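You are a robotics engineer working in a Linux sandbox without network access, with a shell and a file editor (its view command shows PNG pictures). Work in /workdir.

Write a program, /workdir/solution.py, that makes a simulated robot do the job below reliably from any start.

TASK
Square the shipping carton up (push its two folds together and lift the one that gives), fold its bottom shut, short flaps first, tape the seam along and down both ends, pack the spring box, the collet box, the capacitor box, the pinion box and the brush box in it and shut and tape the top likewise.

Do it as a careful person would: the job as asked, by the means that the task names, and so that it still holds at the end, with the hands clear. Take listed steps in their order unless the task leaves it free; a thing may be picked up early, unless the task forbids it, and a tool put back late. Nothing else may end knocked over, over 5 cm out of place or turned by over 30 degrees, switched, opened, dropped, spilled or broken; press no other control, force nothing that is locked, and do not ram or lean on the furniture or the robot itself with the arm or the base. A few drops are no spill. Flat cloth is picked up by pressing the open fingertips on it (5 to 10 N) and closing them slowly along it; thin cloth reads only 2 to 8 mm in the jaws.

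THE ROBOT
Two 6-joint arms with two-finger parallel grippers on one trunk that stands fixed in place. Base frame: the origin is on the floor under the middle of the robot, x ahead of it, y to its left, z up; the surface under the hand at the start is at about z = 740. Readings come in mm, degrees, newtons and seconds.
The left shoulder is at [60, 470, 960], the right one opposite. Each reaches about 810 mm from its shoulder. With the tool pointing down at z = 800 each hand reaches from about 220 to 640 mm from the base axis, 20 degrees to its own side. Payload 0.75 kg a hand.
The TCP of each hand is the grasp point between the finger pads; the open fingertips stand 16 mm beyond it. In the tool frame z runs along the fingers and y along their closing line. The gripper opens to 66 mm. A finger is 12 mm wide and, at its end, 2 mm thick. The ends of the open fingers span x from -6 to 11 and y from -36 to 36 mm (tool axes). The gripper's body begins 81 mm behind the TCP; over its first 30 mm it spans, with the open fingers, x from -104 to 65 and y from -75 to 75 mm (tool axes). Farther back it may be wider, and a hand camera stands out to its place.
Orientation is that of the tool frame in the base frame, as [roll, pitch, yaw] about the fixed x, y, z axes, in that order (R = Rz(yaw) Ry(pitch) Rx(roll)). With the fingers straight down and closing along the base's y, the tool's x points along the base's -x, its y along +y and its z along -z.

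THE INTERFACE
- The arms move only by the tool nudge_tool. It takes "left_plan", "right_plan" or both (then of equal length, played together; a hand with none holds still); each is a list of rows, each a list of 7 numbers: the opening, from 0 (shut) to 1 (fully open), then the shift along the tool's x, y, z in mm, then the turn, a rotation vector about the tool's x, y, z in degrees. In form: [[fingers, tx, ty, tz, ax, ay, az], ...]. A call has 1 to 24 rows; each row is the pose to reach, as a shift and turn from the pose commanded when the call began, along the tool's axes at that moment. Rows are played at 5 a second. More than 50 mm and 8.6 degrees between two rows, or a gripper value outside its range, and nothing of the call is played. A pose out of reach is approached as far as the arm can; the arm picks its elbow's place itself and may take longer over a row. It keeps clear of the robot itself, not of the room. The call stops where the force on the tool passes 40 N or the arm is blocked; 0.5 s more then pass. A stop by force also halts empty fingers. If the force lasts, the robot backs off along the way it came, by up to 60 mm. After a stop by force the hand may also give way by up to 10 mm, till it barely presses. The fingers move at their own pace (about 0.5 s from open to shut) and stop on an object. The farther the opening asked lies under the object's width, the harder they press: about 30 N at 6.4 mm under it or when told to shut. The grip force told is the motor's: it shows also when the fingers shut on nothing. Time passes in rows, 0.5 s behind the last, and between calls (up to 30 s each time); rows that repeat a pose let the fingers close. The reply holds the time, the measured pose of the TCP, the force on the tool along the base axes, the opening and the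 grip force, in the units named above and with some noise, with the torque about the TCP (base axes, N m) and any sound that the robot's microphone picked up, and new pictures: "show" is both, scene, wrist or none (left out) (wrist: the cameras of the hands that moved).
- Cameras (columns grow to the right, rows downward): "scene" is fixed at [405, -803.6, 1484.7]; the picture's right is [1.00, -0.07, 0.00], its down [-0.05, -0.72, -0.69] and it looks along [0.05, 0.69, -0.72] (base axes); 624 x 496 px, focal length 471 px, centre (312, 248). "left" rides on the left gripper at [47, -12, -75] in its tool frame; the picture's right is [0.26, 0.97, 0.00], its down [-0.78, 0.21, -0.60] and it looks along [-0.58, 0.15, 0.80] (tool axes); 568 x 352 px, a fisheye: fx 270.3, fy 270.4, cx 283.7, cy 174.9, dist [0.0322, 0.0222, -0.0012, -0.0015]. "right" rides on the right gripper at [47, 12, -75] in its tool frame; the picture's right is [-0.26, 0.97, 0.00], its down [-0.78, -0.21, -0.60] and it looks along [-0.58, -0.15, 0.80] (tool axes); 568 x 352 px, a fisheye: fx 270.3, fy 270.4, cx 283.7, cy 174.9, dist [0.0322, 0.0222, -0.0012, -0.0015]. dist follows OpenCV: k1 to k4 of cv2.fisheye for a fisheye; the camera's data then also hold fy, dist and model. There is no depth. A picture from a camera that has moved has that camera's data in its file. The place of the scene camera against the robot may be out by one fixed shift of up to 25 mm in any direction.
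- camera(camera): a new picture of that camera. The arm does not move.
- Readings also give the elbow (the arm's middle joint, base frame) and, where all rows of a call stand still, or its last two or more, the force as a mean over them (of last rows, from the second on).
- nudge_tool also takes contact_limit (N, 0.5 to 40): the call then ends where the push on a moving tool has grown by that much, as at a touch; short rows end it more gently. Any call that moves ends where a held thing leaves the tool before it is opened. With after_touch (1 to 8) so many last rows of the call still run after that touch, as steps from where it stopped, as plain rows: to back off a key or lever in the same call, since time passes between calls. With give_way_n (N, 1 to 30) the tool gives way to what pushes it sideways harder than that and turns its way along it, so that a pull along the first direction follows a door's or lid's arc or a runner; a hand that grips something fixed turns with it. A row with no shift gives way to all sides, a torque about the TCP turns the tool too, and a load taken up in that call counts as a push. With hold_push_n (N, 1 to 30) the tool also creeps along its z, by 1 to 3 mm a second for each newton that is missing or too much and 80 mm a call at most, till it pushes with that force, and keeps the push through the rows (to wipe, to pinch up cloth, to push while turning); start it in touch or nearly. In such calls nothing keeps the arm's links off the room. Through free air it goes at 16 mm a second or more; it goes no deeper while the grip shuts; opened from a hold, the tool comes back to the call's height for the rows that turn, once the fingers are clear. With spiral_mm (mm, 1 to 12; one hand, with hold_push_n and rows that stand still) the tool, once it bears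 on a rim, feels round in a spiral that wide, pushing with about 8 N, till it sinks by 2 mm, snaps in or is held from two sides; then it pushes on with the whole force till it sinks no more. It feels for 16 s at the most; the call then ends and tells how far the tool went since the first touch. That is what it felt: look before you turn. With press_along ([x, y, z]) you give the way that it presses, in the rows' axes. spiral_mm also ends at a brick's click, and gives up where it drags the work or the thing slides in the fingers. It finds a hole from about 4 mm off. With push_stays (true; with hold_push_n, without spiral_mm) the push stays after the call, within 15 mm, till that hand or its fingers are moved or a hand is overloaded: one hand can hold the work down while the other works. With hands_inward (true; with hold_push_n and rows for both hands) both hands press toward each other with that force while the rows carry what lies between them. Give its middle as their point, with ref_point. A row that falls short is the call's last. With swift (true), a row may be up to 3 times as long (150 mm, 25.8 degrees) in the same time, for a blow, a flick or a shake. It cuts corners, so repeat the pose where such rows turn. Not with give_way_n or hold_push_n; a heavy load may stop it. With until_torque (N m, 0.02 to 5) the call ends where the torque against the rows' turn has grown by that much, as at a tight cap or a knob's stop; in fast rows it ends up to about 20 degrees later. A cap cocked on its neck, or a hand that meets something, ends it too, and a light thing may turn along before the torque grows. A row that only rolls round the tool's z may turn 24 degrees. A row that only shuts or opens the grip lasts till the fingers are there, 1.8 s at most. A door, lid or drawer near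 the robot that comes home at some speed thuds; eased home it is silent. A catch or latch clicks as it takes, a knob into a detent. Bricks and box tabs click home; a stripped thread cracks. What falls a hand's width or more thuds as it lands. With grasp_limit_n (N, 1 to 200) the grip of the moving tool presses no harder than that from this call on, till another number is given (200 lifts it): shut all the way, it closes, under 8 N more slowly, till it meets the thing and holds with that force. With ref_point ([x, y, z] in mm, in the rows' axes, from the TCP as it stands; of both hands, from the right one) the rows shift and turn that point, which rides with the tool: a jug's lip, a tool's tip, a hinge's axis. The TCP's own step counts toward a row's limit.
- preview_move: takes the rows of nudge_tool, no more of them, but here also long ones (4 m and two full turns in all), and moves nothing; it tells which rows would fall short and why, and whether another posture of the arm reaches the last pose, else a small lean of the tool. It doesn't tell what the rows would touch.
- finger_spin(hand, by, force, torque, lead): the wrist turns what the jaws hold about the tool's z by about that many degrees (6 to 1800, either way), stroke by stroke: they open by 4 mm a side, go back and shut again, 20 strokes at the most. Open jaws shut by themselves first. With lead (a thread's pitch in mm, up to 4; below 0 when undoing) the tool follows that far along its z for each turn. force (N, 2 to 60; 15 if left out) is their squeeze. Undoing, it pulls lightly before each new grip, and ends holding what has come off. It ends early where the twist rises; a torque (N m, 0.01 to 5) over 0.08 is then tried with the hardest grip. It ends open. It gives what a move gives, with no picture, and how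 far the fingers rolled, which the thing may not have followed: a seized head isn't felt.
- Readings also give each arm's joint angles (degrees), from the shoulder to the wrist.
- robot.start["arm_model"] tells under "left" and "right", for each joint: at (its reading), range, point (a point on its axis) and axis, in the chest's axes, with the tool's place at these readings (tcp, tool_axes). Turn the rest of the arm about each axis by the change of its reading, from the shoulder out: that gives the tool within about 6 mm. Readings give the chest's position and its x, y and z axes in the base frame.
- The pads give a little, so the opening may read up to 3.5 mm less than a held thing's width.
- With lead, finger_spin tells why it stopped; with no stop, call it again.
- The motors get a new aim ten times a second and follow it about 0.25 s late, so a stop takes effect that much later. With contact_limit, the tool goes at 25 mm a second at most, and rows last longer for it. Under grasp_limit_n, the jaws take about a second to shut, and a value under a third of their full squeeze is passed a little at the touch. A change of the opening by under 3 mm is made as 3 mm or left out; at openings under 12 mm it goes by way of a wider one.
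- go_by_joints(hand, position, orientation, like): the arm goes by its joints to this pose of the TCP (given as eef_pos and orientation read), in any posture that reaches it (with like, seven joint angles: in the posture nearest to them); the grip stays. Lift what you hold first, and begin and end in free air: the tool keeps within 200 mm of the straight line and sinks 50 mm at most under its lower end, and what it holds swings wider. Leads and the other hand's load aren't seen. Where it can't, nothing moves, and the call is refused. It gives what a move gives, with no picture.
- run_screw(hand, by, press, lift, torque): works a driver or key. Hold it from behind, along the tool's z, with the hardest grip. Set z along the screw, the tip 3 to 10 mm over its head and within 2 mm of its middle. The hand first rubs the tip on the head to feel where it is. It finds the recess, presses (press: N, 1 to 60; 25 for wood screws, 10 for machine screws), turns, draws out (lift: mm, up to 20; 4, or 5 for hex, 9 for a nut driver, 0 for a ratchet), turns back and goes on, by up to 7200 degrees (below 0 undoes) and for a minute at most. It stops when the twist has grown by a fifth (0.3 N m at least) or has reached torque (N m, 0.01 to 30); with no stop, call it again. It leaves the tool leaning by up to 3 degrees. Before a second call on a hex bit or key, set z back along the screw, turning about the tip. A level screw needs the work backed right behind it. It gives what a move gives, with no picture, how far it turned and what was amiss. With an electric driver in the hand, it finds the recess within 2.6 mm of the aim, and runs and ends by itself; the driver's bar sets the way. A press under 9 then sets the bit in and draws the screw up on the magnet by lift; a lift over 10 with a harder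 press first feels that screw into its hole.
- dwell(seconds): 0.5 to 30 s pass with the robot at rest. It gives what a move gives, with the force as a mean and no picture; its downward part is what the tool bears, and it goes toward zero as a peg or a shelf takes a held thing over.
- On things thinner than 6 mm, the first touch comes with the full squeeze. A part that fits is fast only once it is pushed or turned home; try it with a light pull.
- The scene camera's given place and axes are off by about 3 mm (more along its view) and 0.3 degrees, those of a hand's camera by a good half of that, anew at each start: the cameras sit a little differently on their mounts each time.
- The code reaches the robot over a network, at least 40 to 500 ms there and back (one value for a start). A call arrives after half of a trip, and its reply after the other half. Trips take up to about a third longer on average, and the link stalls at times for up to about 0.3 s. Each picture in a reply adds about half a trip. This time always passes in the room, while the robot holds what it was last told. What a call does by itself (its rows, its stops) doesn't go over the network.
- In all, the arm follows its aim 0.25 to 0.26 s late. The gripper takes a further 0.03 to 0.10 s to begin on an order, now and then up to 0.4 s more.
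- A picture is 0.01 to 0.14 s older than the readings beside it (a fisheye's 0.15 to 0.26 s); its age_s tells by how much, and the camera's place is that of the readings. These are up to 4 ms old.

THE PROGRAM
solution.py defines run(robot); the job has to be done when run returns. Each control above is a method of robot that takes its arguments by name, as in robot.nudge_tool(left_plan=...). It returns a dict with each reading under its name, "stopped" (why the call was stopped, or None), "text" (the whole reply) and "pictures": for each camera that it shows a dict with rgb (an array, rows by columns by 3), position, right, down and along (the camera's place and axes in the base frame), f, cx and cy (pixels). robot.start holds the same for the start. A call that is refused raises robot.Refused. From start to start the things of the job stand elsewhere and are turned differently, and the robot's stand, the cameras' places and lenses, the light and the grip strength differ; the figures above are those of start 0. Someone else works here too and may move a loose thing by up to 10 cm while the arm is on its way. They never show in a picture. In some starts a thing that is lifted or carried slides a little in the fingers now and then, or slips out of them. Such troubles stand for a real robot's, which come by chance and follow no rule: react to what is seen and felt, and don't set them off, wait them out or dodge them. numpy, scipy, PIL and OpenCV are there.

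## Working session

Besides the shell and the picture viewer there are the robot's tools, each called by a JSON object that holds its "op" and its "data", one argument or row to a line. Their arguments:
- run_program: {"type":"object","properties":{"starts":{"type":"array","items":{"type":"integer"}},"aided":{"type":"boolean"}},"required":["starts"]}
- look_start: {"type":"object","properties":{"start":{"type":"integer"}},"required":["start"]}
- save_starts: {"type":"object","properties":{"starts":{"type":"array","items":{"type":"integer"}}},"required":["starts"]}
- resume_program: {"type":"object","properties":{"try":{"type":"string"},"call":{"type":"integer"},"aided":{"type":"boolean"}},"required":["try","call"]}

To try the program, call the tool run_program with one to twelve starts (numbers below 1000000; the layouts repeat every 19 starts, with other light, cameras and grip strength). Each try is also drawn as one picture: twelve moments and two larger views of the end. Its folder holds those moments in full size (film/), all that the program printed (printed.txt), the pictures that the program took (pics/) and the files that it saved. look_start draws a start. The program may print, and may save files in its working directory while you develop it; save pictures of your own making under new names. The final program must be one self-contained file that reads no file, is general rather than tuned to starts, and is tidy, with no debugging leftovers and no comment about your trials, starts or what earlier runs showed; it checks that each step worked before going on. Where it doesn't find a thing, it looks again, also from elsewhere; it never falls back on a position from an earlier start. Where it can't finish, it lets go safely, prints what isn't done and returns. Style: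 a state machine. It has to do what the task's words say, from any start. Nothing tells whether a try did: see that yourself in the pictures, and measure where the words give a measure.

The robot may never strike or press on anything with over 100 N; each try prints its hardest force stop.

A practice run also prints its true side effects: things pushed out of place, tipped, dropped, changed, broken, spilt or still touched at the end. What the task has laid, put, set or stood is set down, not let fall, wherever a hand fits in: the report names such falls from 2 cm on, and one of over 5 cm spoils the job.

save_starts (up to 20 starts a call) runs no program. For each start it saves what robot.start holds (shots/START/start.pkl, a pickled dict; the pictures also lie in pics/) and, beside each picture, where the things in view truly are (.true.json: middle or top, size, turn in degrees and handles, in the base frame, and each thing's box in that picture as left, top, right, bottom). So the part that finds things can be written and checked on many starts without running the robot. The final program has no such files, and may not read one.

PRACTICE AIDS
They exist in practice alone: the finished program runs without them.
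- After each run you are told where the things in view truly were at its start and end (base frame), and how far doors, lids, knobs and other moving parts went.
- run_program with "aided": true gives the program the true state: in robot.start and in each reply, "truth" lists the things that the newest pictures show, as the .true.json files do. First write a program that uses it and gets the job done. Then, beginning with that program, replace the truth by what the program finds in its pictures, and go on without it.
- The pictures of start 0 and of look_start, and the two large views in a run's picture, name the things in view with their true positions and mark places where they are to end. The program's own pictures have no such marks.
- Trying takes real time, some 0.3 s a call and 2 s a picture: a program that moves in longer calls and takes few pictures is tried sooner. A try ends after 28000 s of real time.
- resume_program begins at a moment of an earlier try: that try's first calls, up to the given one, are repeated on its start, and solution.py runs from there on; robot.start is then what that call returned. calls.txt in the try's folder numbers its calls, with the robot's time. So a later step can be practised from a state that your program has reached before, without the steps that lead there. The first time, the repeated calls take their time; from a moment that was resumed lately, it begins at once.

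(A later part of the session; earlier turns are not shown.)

View /tmp/m.png

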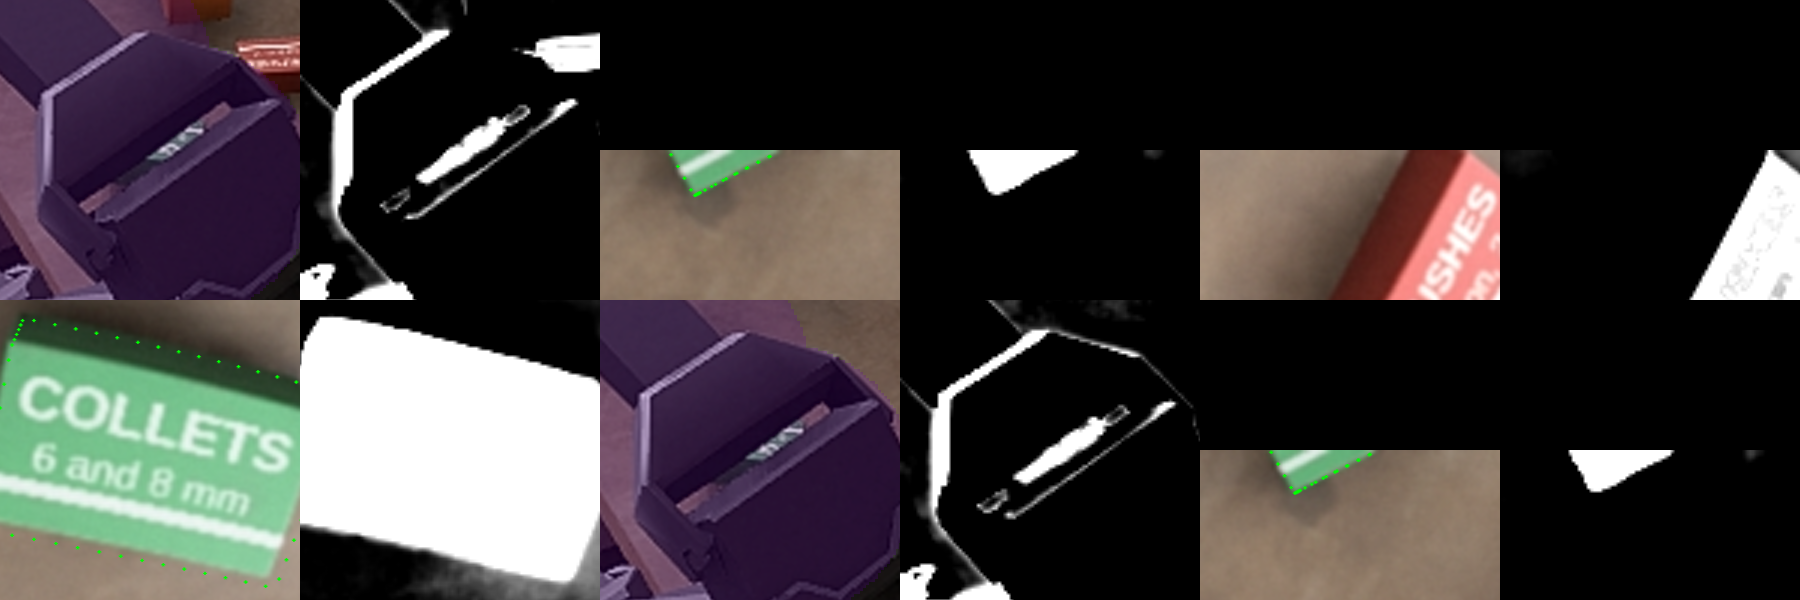

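```bash
cd /workdir; wc -l src/*.py; cat src/10_geometry.py src/15_things.py
```

```text
   132 src/10_geometry.py
   121 src/15_things.py
   364 src/20_arms.py
   454 src/30_vision.py
   899 src/40_job.py
  1970 total
"""Squares a flat shipping carton, closes and tapes its bottom, packs five boxes and closes and tapes its top.

Lengths are in mm, angles in degrees, forces in N; places are in the base frame unless a name says otherwise.
"""
import itertools
from collections import Counter, namedtuple
from contextlib import suppress

import cv2
import numpy as np
from scipy import ndimage, optimize
from scipy.spatial.transform import Rotation

X, Y, Z = np.eye(3)
NO_PUSH = np.zeros(3)
TABLE = 740.0


class Setback(Exception):
    """A step did not work out."""


class Blocked(Setback):
    """The robot stopped a move."""


class Unreachable(Setback):
    """An arm cannot take a pose."""


# ---------------------------------------------------------------- geometry

def sin(angle):
    return np.sin(np.radians(angle))


def cos(angle):
    return np.cos(np.radians(angle))


def wrap(angle, period=360.0):
    return (angle + period / 2) % period - period / 2


def norm(v):
    return float(np.linalg.norm(v))


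def unit(v):
    return np.asarray(v, float) / norm(v)


def heading(angle):
    return np.array([cos(angle), sin(angle), 0.0])


def azimuth(v):
    return float(np.degrees(np.arctan2(v[1], v[0])))


def turn(axis, angle):
    """The matrix of a turn about a unit axis."""
    x, y, z = axis
    k = np.array([[0, -z, y], [z, 0, -x], [-y, x, 0]])
    return np.eye(3) + sin(angle) * k + (1 - cos(angle)) * k @ k


def from_vector(v):
    return Rotation.from_rotvec(v, degrees=True).as_matrix()


def to_vector(matrix):
    return Rotation.from_matrix(matrix).as_rotvec(degrees=True)


def axes(z, x):
    """The frame with this z axis whose x axis comes nearest to x."""
    z = unit(z)
    x = unit(x - z * (z @ x))
    return np.column_stack([x, np.cross(z, x), z])


class Pose(namedtuple("Pose", "p R")):
    """A place and three axes. The place of a hand is the point between its fingertips."""

    def __add__(self, shift):
        return Pose(self.p + shift, self.R)

    def __sub__(self, shift):
        return Pose(self.p - shift, self.R)

    def __matmul__(self, other):
        return Pose(self.at(other.p), self.R @ other.R)

    def at(self, local):
        return self.p + np.asarray(local, float) @ self.R.T

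    def local(self, points):
        return (np.asarray(points, float) - self.p) @ self.R

    def inverse(self):
        return Pose(-self.p @ self.R, self.R.T)

    def back(self, distance):
        return self - distance * self.R[:, 2]

    def turned(self, axis, angle, about=None):
        about = self.p if about is None else about
        spin = turn(axis, angle)
        return Pose(about + spin @ (self.p - about), spin @ self.R)

    def rolled(self, angle):
        return self.turned(self.R[:, 2], angle)

    def toward(self, other, share):
        return Pose(self.p + share * (other.p - self.p), self.R @ from_vector(share * to_vector(self.R.T @ other.R)))

    def angle_to(self, other):
        return norm(to_vector(self.R.T @ other.R))


Block = namedtuple("Block", "pose half")


def gap(block, points):
    """How far points lie outside a block."""
    outside = np.abs(block.pose.local(points)) - block.half
    return np.linalg.norm(np.maximum(outside, 0), axis=-1) + np.minimum(outside.max(-1), 0)


def upright(place, yaw):
    return Pose(np.asarray(place, float), turn(Z, yaw))


# ---------------------------------------------------------------- the things

class Carton(namedtuple("Carton", "pose shear bends")):
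    """A tube of four walls with a flap at either end of each.

    The pose is that of the tube's middle, with x along the long walls and z toward the flaps that are worked on.
    The shear is the angle from the long walls to the short ones. Walls count from the short one at +x round z;
    the bends are those of their flaps at +z, then at -z, inward from the wall's plane.
    """

    LENGTH, WIDTH, HEIGHT, FLAP, BOARD = 220.0, 150.0, 97.0, 75.0, 4.0
    ON_FLAPS, ON_BOTTOM = 124.0, 50.5
    FAR, LEFT, NEAR, RIGHT = range(4)

    def corner(self, end, side):
        return self.pose.at(end * self.LENGTH / 2 * X + side * self.WIDTH / 2 * heading(self.shear))

    def width(self, wall):
        return self.LENGTH if wall % 2 else self.WIDTH

    def wall(self, wall):
        """The frame in the middle of a wall: y points outward, z as the carton's."""
        outward = heading([self.shear - 90, 90, self.shear + 90, 270][wall])
        middle = (1 if wall < 2 else -1) * (self.WIDTH / 2 * heading(self.shear) if wall % 2 else self.LENGTH / 2 * X)
        return self.pose @ Pose(middle + outward * self.BOARD / 2, axes(Z, np.cross(outward, Z)))

    def flap(self, flap, bend=None):
        """The frame in the middle of a flap's crease: y points outward, z to the free edge."""
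        bend = self.bends[flap] if bend is None else bend
        end = turn(Y, 0 if flap < 4 else 180)
        crease = self.HEIGHT / 2 - (0 if flap % 2 else self.BOARD)
        return self.wall(flap % 4) @ Pose(end @ Z * crease, end @ turn(X, bend))

    def bent(self, flaps, bend):
        return self._replace(bends=tuple(bend if i in flaps else old for i, old in enumerate(self.bends)))

    def moved(self, pose):
        return self._replace(pose=pose)

    def sheared(self, shear):
        """The carton at another shear, with its right wall where it is."""
        other = self._replace(shear=float(shear))
        return other.moved(other.pose + self.wall(self.RIGHT).p - other.wall(self.RIGHT).p)

    @property
    def yaw(self):
        return azimuth(self.pose.R[:, 0])

    @property
    def lid(self):
        """The frame in the middle of the shut flaps' outer face."""
        return self.pose.back(-self.HEIGHT / 2 - self.BOARD / 2)

    @property
    def lying(self):
        return abs(self.pose.R[2, 2]) < 0.5

    @property
    def has_bottom(self):
        return self.bends[5] == 90

    def settled(self):
        """The carton lowered or raised onto the table."""
        lowest = min(block.pose.p[2] - np.abs(block.pose.R[2]) @ block.half for block in self.blocks()[:4 if self.lying else 12])
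        return self.moved(self.pose + (TABLE - lowest) * Z)

    def blocks(self):
        walls = [Block(self.wall(i), np.array([self.width(i), self.BOARD, self.HEIGHT]) / 2) for i in range(4)]
        return walls + [Block(self.flap(i).back(-self.FLAP / 2), np.array([self.width(i % 4) - 6, self.BOARD, self.FLAP]) / 2)
                        for i in range(8)]


class Box(namedtuple("Box", "pose size")):
    """A small box; its z axis is the one that points up."""

    @staticmethod
    def shapes(name):
        """A box on the table: lying flat, on its side and on end."""
        sizes = [np.array(BOXES[name], float)[order] for order in ([0, 1, 2], [0, 2, 1], [1, 2, 0])]
        return [Box(upright([0, 0, TABLE + size[2] / 2], 0), size) for size in sizes]

    def moved(self, pose):
        return self._replace(pose=pose)

    def blocks(self):
        return [Block(self.pose, self.size / 2)]

    def grip(self, quarter, lean, skew=0):
        """A hand's pose in the box's frame; the wrist leans away from the camera's side."""
        place = np.array([-min(max(lean - 5, 0), 10) * (quarter % 2 == 0), 0, self.size[2] / 2 - 13])
        return upright(np.zeros(3), 90 * quarter + skew) @ Pose(place, axes(X * sin(lean) - Z * cos(lean), X))


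class Gun(namedtuple("Gun", "pose")):
    """The tape gun, in a frame whose x runs from the handle to the roller and whose z is along the roller."""

    ON_SIDE, WEIGHT = 29.0, 5.0
    ROLLER, ROLLER_RADIUS = np.array([141.5, -50.5, 0]), 12.0
    BALLS = np.array([[42, 8, 0, 58], [130, -45, 0, 32], [-40, -17, 0, 25], [-130, -17, 0, 25]], float)

    def moved(self, pose):
        return self._replace(pose=pose)

    def blocks(self):
        """The coloured parts: the handle, and the roll as eight slices."""
        roll = [Block(self.pose @ upright([37, 11, 2], 22.5 * i), np.array([51.0, 10.1, 24])) for i in range(8)]
        return [Block(self.pose @ upright([-89.5, -15.5, 1], 0), np.array([64.0, 10, 18]))] + roll

    @staticmethod
    def grip(slope):
        """The hand's pose in the gun's frame."""
        return Pose(np.array([-50.0, -17, -10]), axes(X * cos(slope) - Z * sin(slope), X))

    def bulk(self):
        return self.blocks()[:1] + [Block(self.pose @ upright([60, 0, 0], 0), np.array([94.0, 63, 29]))]


BOXES = {"spring": (60, 40, 26), "collet": (70, 42, 30), "capacitor": (66, 46, 32), "pinion": (50, 50, 36),
         "brush": (56, 36, 24)}
```

```bash
cd /workdir; cat src/20_arms.py
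```

```text
# ---------------------------------------------------------------- the arms

Goal = namedtuple("Goal", "pose grip push", defaults=(None, NO_PUSH))


class Arm:
    """Kinematics and state of one arm, with a model of its soft, sticky joints.

    Poses and joint angles are the true ones: the robot's readings plus the offsets that calibration has found.
    """

    UPPER, FORE, HAND, TIP, CRANK = 305.94, 300.0, 216.0, 16.0, 11.31
    LOW = np.array([-173, -102, 6, -173, -103, -173.0])
    HIGH = np.array([173, 68, 175, 173, 124, 173.0])
    STRETCH = 601.0
    BENCH = Block(upright([-200, 0, 400], 0), np.array([390.0, 700, 435]))
    TABLE_TOP = Block(upright([600, 0, TABLE - 50], 0), np.array([400.0, 900, 50]))
    STIFFNESS = np.radians([85, 265, 227, 48, 70, 25])
    FRICTION = np.array([0.30, 0.30, 0.45, 0.2, 0.17, 0.33])
    DRAG = np.array([0, 0.055, 0, 0, 0, 0])
    SAG = np.array([0, 0.19, 0.14, 1.4, 0.65, 0])
    FINGER_BALLS = np.array([[0, 30, -12, 12], [0, -30, -12, 12], [0, 35, -55, 26], [0, -35, -55, 26]], float)
    BODY_BALLS = np.array([[0, -56, -110, 21], [0, 56, -110, 21], [0, -28, -110, 24], [0, 28, -110, 24], [51, 0, -100, 17],
                           [-82, 0, -135, 27], [-45, 0, -135, 18], [0, 0, -145, 38], [0, 0, -216, 48]], float)
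    HAND_BALLS = np.vstack([FINGER_BALLS, BODY_BALLS])

    def __init__(self, name, reply):
        self.name = name
        side = 1 if name == "left" else -1
        self.shoulder = np.array([60.0, 470.0 * side, 960.0])
        self.signs = np.array([-side, 1, 1, -side, 1, -side], float)
        self.offsets, self.base = np.zeros(6), np.zeros(3)
        self.read(reply)
        self.grip = 1.0
        self.load, self.contact = None, np.zeros(3)
        self.cargo = np.zeros((0, 4))
        self.rest()

    def read(self, reply):
        tool = Rotation.from_euler("xyz", reply[self.name + "_orientation"], degrees=True).as_matrix()
        self.told = Pose(np.array(reply[self.name + "_eef_pos"], float), tool).back(-self.TIP)
        self.joints = np.delete(np.array(reply[self.name + "_joint angles"], float), 2) + self.offsets
        self.opening = reply[self.name + "_opening"]

    def as_told(self, joints):
        """The pose that the robot takes the hand to have at these true joint angles."""
        return self.forward(joints - self.offsets) - self.base

    @property
    def correction(self):
        """What turns the robot's idea of a pose near the hand into the true one."""
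        return self.forward(self.joints) @ self.as_told(self.joints).inverse()

    @property
    def pose(self):
        return self.correction @ self.told

    def calibrate(self, offsets, base):
        """Adds to the joints' offsets and to the shift of the arm's base."""
        self.offsets, self.joints, self.aim = self.offsets + offsets, self.joints + offsets, self.aim + offsets
        self.base, self.shoulder = self.base + base, self.shoulder + base

    def rest(self):
        """Takes the measured pose for the commanded one, as the robot does after a stop."""
        self.sent, self.aim, self.push = self.told, self.joints.copy(), NO_PUSH
        self.drift, self.trim, self.synced = np.zeros(6), np.zeros(6), False

    @property
    def target(self):
        return self.forward(self.aim)

    def chain(self, joints):
        """The hand's pose, and a point and the direction of every joint's axis."""
        q = joints * self.signs
        waist = turn(Z, q[0])
        elbow = self.shoulder + waist @ turn(Y, q[1] + self.CRANK) @ Z * self.UPPER
        fore = waist @ turn(Y, q[1] + q[2] - 90)
        wrist = elbow + fore[:, 0] * self.FORE
        twisted = fore @ turn(X, q[3])
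        bent = twisted @ turn(Y, q[4])
        hand = Pose(wrist + bent[:, 0] * self.HAND, bent @ turn(X, q[5]) @ turn(Y, 90))
        points = np.array([self.shoulder, self.shoulder, elbow, wrist, wrist, wrist])
        ways = np.array([Z, waist[:, 1], waist[:, 1], fore[:, 0], twisted[:, 1], bent[:, 0]])
        return hand, points, ways * self.signs[:, None]

    def forward(self, joints):
        return self.chain(joints)[0]

    def slack(self, pose):
        """How much farther out the wrist could be; the shoulder's range shortens a low reach."""
        wrist = pose.back(self.HAND).p - self.shoulder
        rise = 90 - self.CRANK - self.HIGH[1] + 0.5 - azimuth([norm(wrist[:2]), wrist[2]])
        return min(self.STRETCH, (self.UPPER + self.FORE) * cos(max(rise, 0))) - norm(wrist)

    def postures(self, pose):
        """Both sets of joint angles that give a pose, whatever the joints' ranges."""
        wrist = pose.back(self.HAND).p - self.shoulder
        span = min(norm(wrist), self.UPPER + self.FORE - 0.5)
        rise = np.degrees(np.arccos((self.UPPER ** 2 + span ** 2 - self.FORE ** 2) / (2 * self.UPPER * span)))
        knee = np.degrees(np.arccos((self.UPPER ** 2 + self.FORE ** 2 - span ** 2) / (2 * self.UPPER * self.FORE)))
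        arm = [azimuth(wrist), azimuth([wrist[2], norm(wrist[:2])]) - rise - self.CRANK, 180 - knee + self.CRANK]
        m = (turn(Z, arm[0]) @ turn(Y, arm[1] + arm[2] - 90)).T @ pose.R @ turn(Y, -90)
        twist, roll = azimuth([-m[2, 0], m[1, 0]]), azimuth([m[0, 2], m[0, 1]])
        bend = np.degrees(np.arccos(np.clip(m[0, 0], -1, 1)))
        return [np.array(arm + wrist_joints) * self.signs
                for wrist_joints in ([twist, bend, roll], [wrap(twist + 180), -bend, wrap(roll + 180)])]

    def margin(self, joints):
        return float(min((joints - self.offsets - self.LOW).min(), (self.HIGH + self.offsets - joints).min()))

    def within_reach(self, pose):
        """The pose, leant toward the shoulder as far as the arm's length demands."""
        axis = np.cross(pose.R[:, 2], pose.p - self.shoulder)
        for lean in range(70):
            leant = pose.turned(unit(axis), lean) if lean else pose
            if self.slack(leant) >= 0:
                return leant
        raise Unreachable(f"the {self.name} arm is too short")

    def solve(self, pose, near=None):
        """Joint angles for a pose: those nearest to `near`, or those with the wrist bent forward."""
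        options = self.postures(self.within_reach(pose))
        joints = options[0] if near is None else min(options, key=lambda q: np.abs(q - near).sum())
        if self.margin(joints) < -12:
            raise Unreachable(f"the {self.name} arm's joints end before {np.round(joints)}")
        return np.clip(joints, self.LOW + self.offsets, self.HIGH + self.offsets)

    def room(self, poses, blocks):
        """How far the hand's body keeps from blocks."""
        centres = np.array([pose.at(self.BODY_BALLS[:, :3]) for pose in poses])
        return min((gap(block, centres) - self.BODY_BALLS[:, 3]).min() for block in blocks)

    def ease(self, poses, blocks=()):
        """How far the arm keeps from its limits and from blocks along a way, and the joint angles to begin with."""
        way = poses[:1]
        for pose in poses[1:]:
            count = int(max(way[-1].angle_to(pose) / 12, norm(pose.p - way[-1].p) / 50)) + 1
            way += [way[-1].toward(pose, (i + 1) / count) for i in range(count)]
        spare = min(10 + min(self.slack(pose) for pose in way) / 3, 2 * self.room(way, [self.BENCH, self.TABLE_TOP, *blocks]))
        options = [self.postures(self.within_reach(pose)) for pose in way]
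        results = []
        for first in options[0]:
            joints, worst = first, spare
            for pair in options:
                after = min(pair, key=lambda q: np.abs(q - joints).sum())
                worst = min(worst, self.margin(after) + 8, abs(after[4]) - 10, (70 - np.abs(after - joints).max()) / 1.5)
                joints = after
            results.append((min(worst, 25) - (first[4] < 0), first))
        return max(results, key=lambda result: result[0])

    def torques(self, joints, place, force):
        """Joint torques (N m) that a force at a place makes."""
        _, points, ways = self.chain(joints)
        return np.einsum("ij,ij->i", np.cross(place - points, force), ways) / 1000

    def command(self, joints, push):
        """The pose to command so that the arm comes to these joint angles and pushes with this force."""
        hand, points, ways = self.chain(joints)
        weights = [((points[2] + points[3]) / 2, 8.8, 3), (hand.back(156).p, 7.8, 6), ((points[1] + points[2]) / 2, 7.8, 2)]
        gravity = sum(self.torques(joints, place, -weight * Z) * (np.arange(6) < count) for place, weight, count in weights)
        effort = self.torques(joints, hand.at(self.contact), push)
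        if self.load is not None:
            effort = effort + self.torques(joints, hand.at(self.load[1]), self.load[0] * Z)
        friction = (self.FRICTION + self.DRAG * np.abs(gravity)) * self.drift
        return self.as_told(joints - self.SAG * gravity + effort / self.STIFFNESS + friction + self.trim)

    def balls(self, joints, laden=True):
        """Spheres (x, y, z, radius) that enclose the hand, what it holds and the arm."""
        hand, points, _ = self.chain(joints)
        local = np.vstack([self.HAND_BALLS, self.cargo]) if laden else self.HAND_BALLS
        links = np.vstack([np.linspace(points[1], points[2], 5)[2:-1], np.linspace(points[2], points[3], 6)[:-1]])
        return np.vstack([np.column_stack([hand.at(local[:, :3]), local[:, 3]]), np.column_stack([links, np.full(len(links), 48)])])


class Rig:
    """Moves both arms."""

    READY = np.array([5, -25, 105, 0, 85, 0.0])

    def __init__(self, robot):
        self.robot = robot
        self.left, self.right = self.arms = Arm("left", robot.start), Arm("right", robot.start)
        self.obstacles = lambda: []
        self.rips = 0

    def call(self, control, **arguments):
        reply = getattr(self.robot, control)(**arguments)
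        if "left_eef_pos" in reply:
            for arm in self.arms:
                arm.read(reply)
        self.rips += sum(line.count("rip") for line in reply["text"].splitlines() if line.startswith("heard"))
        return reply

    def wait(self, seconds):
        self.call("dwell", seconds=seconds)

    def play(self, tracks, **options):
        """Runs tracks {arm: [(joints, grip, push), ...]} of equal length."""
        rows = {arm: [] for arm in tracks}
        for knots in zip(*tracks.values()):
            steps = {}
            for arm, (joints, grip, push) in zip(tracks, knots):
                arm.drift = np.clip(arm.drift + (joints - arm.aim) / 0.2, -1, 1)
                arm.aim, arm.grip, arm.push = joints, grip, push
                steps[arm] = (rows[arm][-1][0] if rows[arm] else arm.sent), arm.command(joints, push)
            parts = max(int(max(norm(a.back(Arm.TIP).p - b.back(Arm.TIP).p) / 46, a.angle_to(b) / 8.3)) + 1
                        for a, b in steps.values())
            for arm, (a, b) in steps.items():
                rows[arm] += [(a.toward(b, (i + 1) / parts), arm.grip) for i in range(parts)]
        count = len(next(iter(rows.values())))
        chunk = -(-count // -(-count // 24))
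        for first in range(0, count, chunk):
            plans = {}
            for arm in tracks:
                origin = arm.sent.back(Arm.TIP)
                part = rows[arm][first:first + chunk]
                plans[arm.name + "_plan"] = [[float(v) for v in (grip, *origin.local(pose.back(Arm.TIP).p),
                                                                 *to_vector(origin.R.T @ pose.R))] for pose, grip in part]
                arm.sent = part[-1][0]
            reply = self.call("nudge_tool", **plans, **options)
            if reply["stopped"] or "would meet" in reply["text"]:
                for arm in tracks:
                    arm.rest()
                raise Blocked(reply["stopped"] or "the arms would meet")
            if "out of reach" in reply["text"]:
                for arm in tracks:
                    arm.synced = False

    def move(self, ways, step=25.0, sweep=6.0, **options):
        """Takes hands along straight lines through {arm: goal or goals}, `step` mm and `sweep` degrees a row."""
        ways = {arm: [g if isinstance(g, Goal) else Goal(g) for g in (way if isinstance(way, list) else [way])]
                for arm, way in ways.items()}
        legs = max(len(way) for way in ways.values())
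        last = {arm: Goal(arm.target, arm.grip, arm.push) for arm in ways}
        tracks = {arm: [] for arm in ways}
        for leg in range(legs):
            goals = {arm: way[min(leg, len(way) - 1)] for arm, way in ways.items()}
            goals = {arm: Goal(arm.within_reach(g.pose), last[arm].grip if g.grip is None else g.grip, g.push)
                     for arm, g in goals.items()}
            count = max(int(max(norm(g.pose.p - last[arm].pose.p) / step, g.pose.angle_to(last[arm].pose) / sweep,
                                norm(g.push - last[arm].push) / 4)) + 1 for arm, g in goals.items())
            shares = list(np.arange(1, count + 1) / count)
            if leg == legs - 1:
                shares[-1:] = [1 - 0.4 / count, 1 - 0.1 / count, 1]
            for arm, goal in goals.items():
                for share in shares:
                    near = tracks[arm][-1][0] if tracks[arm] else arm.aim
                    joints = arm.solve(last[arm].pose.toward(goal.pose, share), near)
                    if np.abs(joints - near).max() > 100:
                        raise Unreachable(f"the {arm.name} wrist would have to flip")
                    tracks[arm].append((joints, goal.grip, last[arm].push + share * (goal.push - last[arm].push)))
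            last = goals
        self.play(tracks, **options)

    def insist(self, stages, most):
        """Takes hands through stages {arm: goal}; a hand that falls behind pushes up to `most` harder than its goal says."""
        extra = dict.fromkeys(stages[0], 0.0)
        for goals in stages:
            for _ in range(3):
                self.move({arm: goal._replace(push=goal.push + extra[arm] * unit(goal.push)) for arm, goal in goals.items()}, step=8)
                lags = {arm: (arm.target.p - arm.pose.p) @ unit(goal.push) for arm, goal in goals.items()}
                self.note(np.array(list(extra.values())))
                extra = {arm: np.clip(extra[arm] + 0.2 * lag, -2, most) for arm, lag in lags.items()}
                if max(lags.values()) < 6:
                    break

    def jaws(self, grips, rows=4, **options):
        self.play({arm: [(arm.aim, grip, arm.push)] * rows for arm, grip in grips.items()}, **options)

    def settle(self, arms, tolerance=2.0, rounds=3):
        """Makes up for what the joints' friction has left of the way; for hands in free air."""
        for _ in range(rounds):
            astray = [arm for arm in arms if norm(arm.pose.p - arm.target.p) > tolerance]
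            if not astray:
                return
            for arm in astray:
                levers = np.array([arm.torques(arm.aim, arm.pose.p, force)[:3] for force in np.eye(3)]) * np.radians(1000)
                error = np.r_[np.linalg.solve(levers.T @ levers + 0.3 * np.eye(3), levers.T @ (arm.target.p - arm.pose.p)), 0, 0, 0]
                error[np.abs(error) < 0.05] = 0
                onward = error * arm.drift > 0.5 * np.abs(error)
                arm.trim = np.clip(arm.trim + np.where(onward, error, 0.3 * error), -1.5, 1.5)
                arm.drift = np.where(error != 0, np.sign(error), arm.drift)
            self.play({arm: [(arm.aim, arm.grip, arm.push)] * 2 for arm in astray})

    def sync(self, arm, joints):
        """Goes to nearby joint angles by an absolute order, after which the commanded pose is known again."""
        arm.drift, arm.trim = np.sign(joints - arm.aim), np.zeros(6)
        pose = arm.command(joints, NO_PUSH)
        try:
            reply = self.call("go_by_joints", hand=arm.name, position=pose.back(Arm.TIP).p.tolist(),
                              orientation=Rotation.from_matrix(pose.R).as_euler("xyz", degrees=True).tolist(),
                              like=np.insert(joints - arm.offsets, 2, 0).tolist())
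        except self.robot.Refused:
            return
        if reply["stopped"]:
            arm.rest()
            raise Blocked(reply["stopped"])
        arm.sent, arm.aim, arm.push, arm.synced = pose, joints, NO_PUSH, True

    def clearance(self, arm, joints, blocks):
        """How far the arm keeps from the table, the other arm and each block."""
        balls = arm.balls(joints)
        other = self.arms[arm is self.left]
        theirs = other.balls(other.aim)
        gaps = [balls[:, 2] - TABLE - 45 - balls[:, 3],
                (np.linalg.norm(balls[:, None, :3] - theirs[:, :3], axis=2) - theirs[:, 3]).min(1) - balls[:, 3]]
        gaps += [gap(block, balls[:, :3]) - balls[:, 3] for block in blocks + [arm.BENCH]]
        return np.array([values.min() for values in gaps])

    def route(self, arm, joints):
        """Joint angles to pass on the way to `joints` so as to keep clear of everything."""
        def raised(q, height):
            pose = arm.forward(q) + height * Z
            try:
                return [arm.solve(pose, q)] if height else []
            except Unreachable:
                return []

        def worst(stops):
            samples = [a + (b - a) * share for a, b in zip(stops, stops[1:])
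                       for share in np.linspace(0, 1, int(np.abs(b - a).max() / 6) + 2)]
            return min((self.clearance(arm, q, blocks) - enough).min() for q in samples)

        blocks = self.obstacles()
        enough = np.minimum(np.minimum(self.clearance(arm, arm.aim, blocks), self.clearance(arm, joints, blocks)) - 3, 25)
        best, most = None, -np.inf
        for middle, height in itertools.product(([], [self.READY]), (0, 60, 130, 220)):
            stops = [arm.aim] + raised(arm.aim, height) + middle + raised(joints, height) + [joints]
            room = worst(stops)
            if room > most:
                best, most = stops, room
            if room >= 0:
                break
        return best

    def travel(self, arm, goal, grip=None, near=None, pace=7.0):
        """Takes a hand through free air to a pose or to joint angles."""
        joints = arm.solve(goal, near) if isinstance(goal, Pose) else goal
        stops = self.route(arm, joints)
        arm.trim = np.zeros(6)
        for a, b in zip(stops, stops[1:]):
            if a[4] * b[4] < 0:
                if grip not in (None, arm.grip):
                    self.jaws({arm: grip})
                self.sync(arm, b)
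                continue
            count = int(1.5 * (np.abs(b - a) * [1.8, 1.8, 1.6, 0.8, 1, 0.7]).max() / pace) + 2
            shares = (1 - cos(np.arange(1, count + 1) * 180 / count)) / 2
            self.play({arm: [(a + (b - a) * share, arm.grip if grip is None else grip, NO_PUSH) for share in shares]})
        if not arm.synced or np.abs(arm.joints - joints).max() > 8:
            self.sync(arm, joints)
        if np.abs(arm.joints - joints).max() > 8:
            raise Blocked(f"the {arm.name} arm did not get there")

    def begin(self, arm, ways, grip=None, avoid=(), enough=25):
        """Takes a hand to the start of the easiest of {choice: poses}, earlier ones winning ties; gives the choice."""
        rated = {choice: arm.ease(poses, avoid) for choice, poses in ways.items()}
        choice = max(rated, key=lambda c: min(rated[c][0], enough))
        if rated[choice][0] < -8:
            raise Unreachable(f"the {arm.name} arm finds no way to do that there")
        self.travel(arm, ways[choice][0], grip, near=rated[choice][1])
        return choice
```

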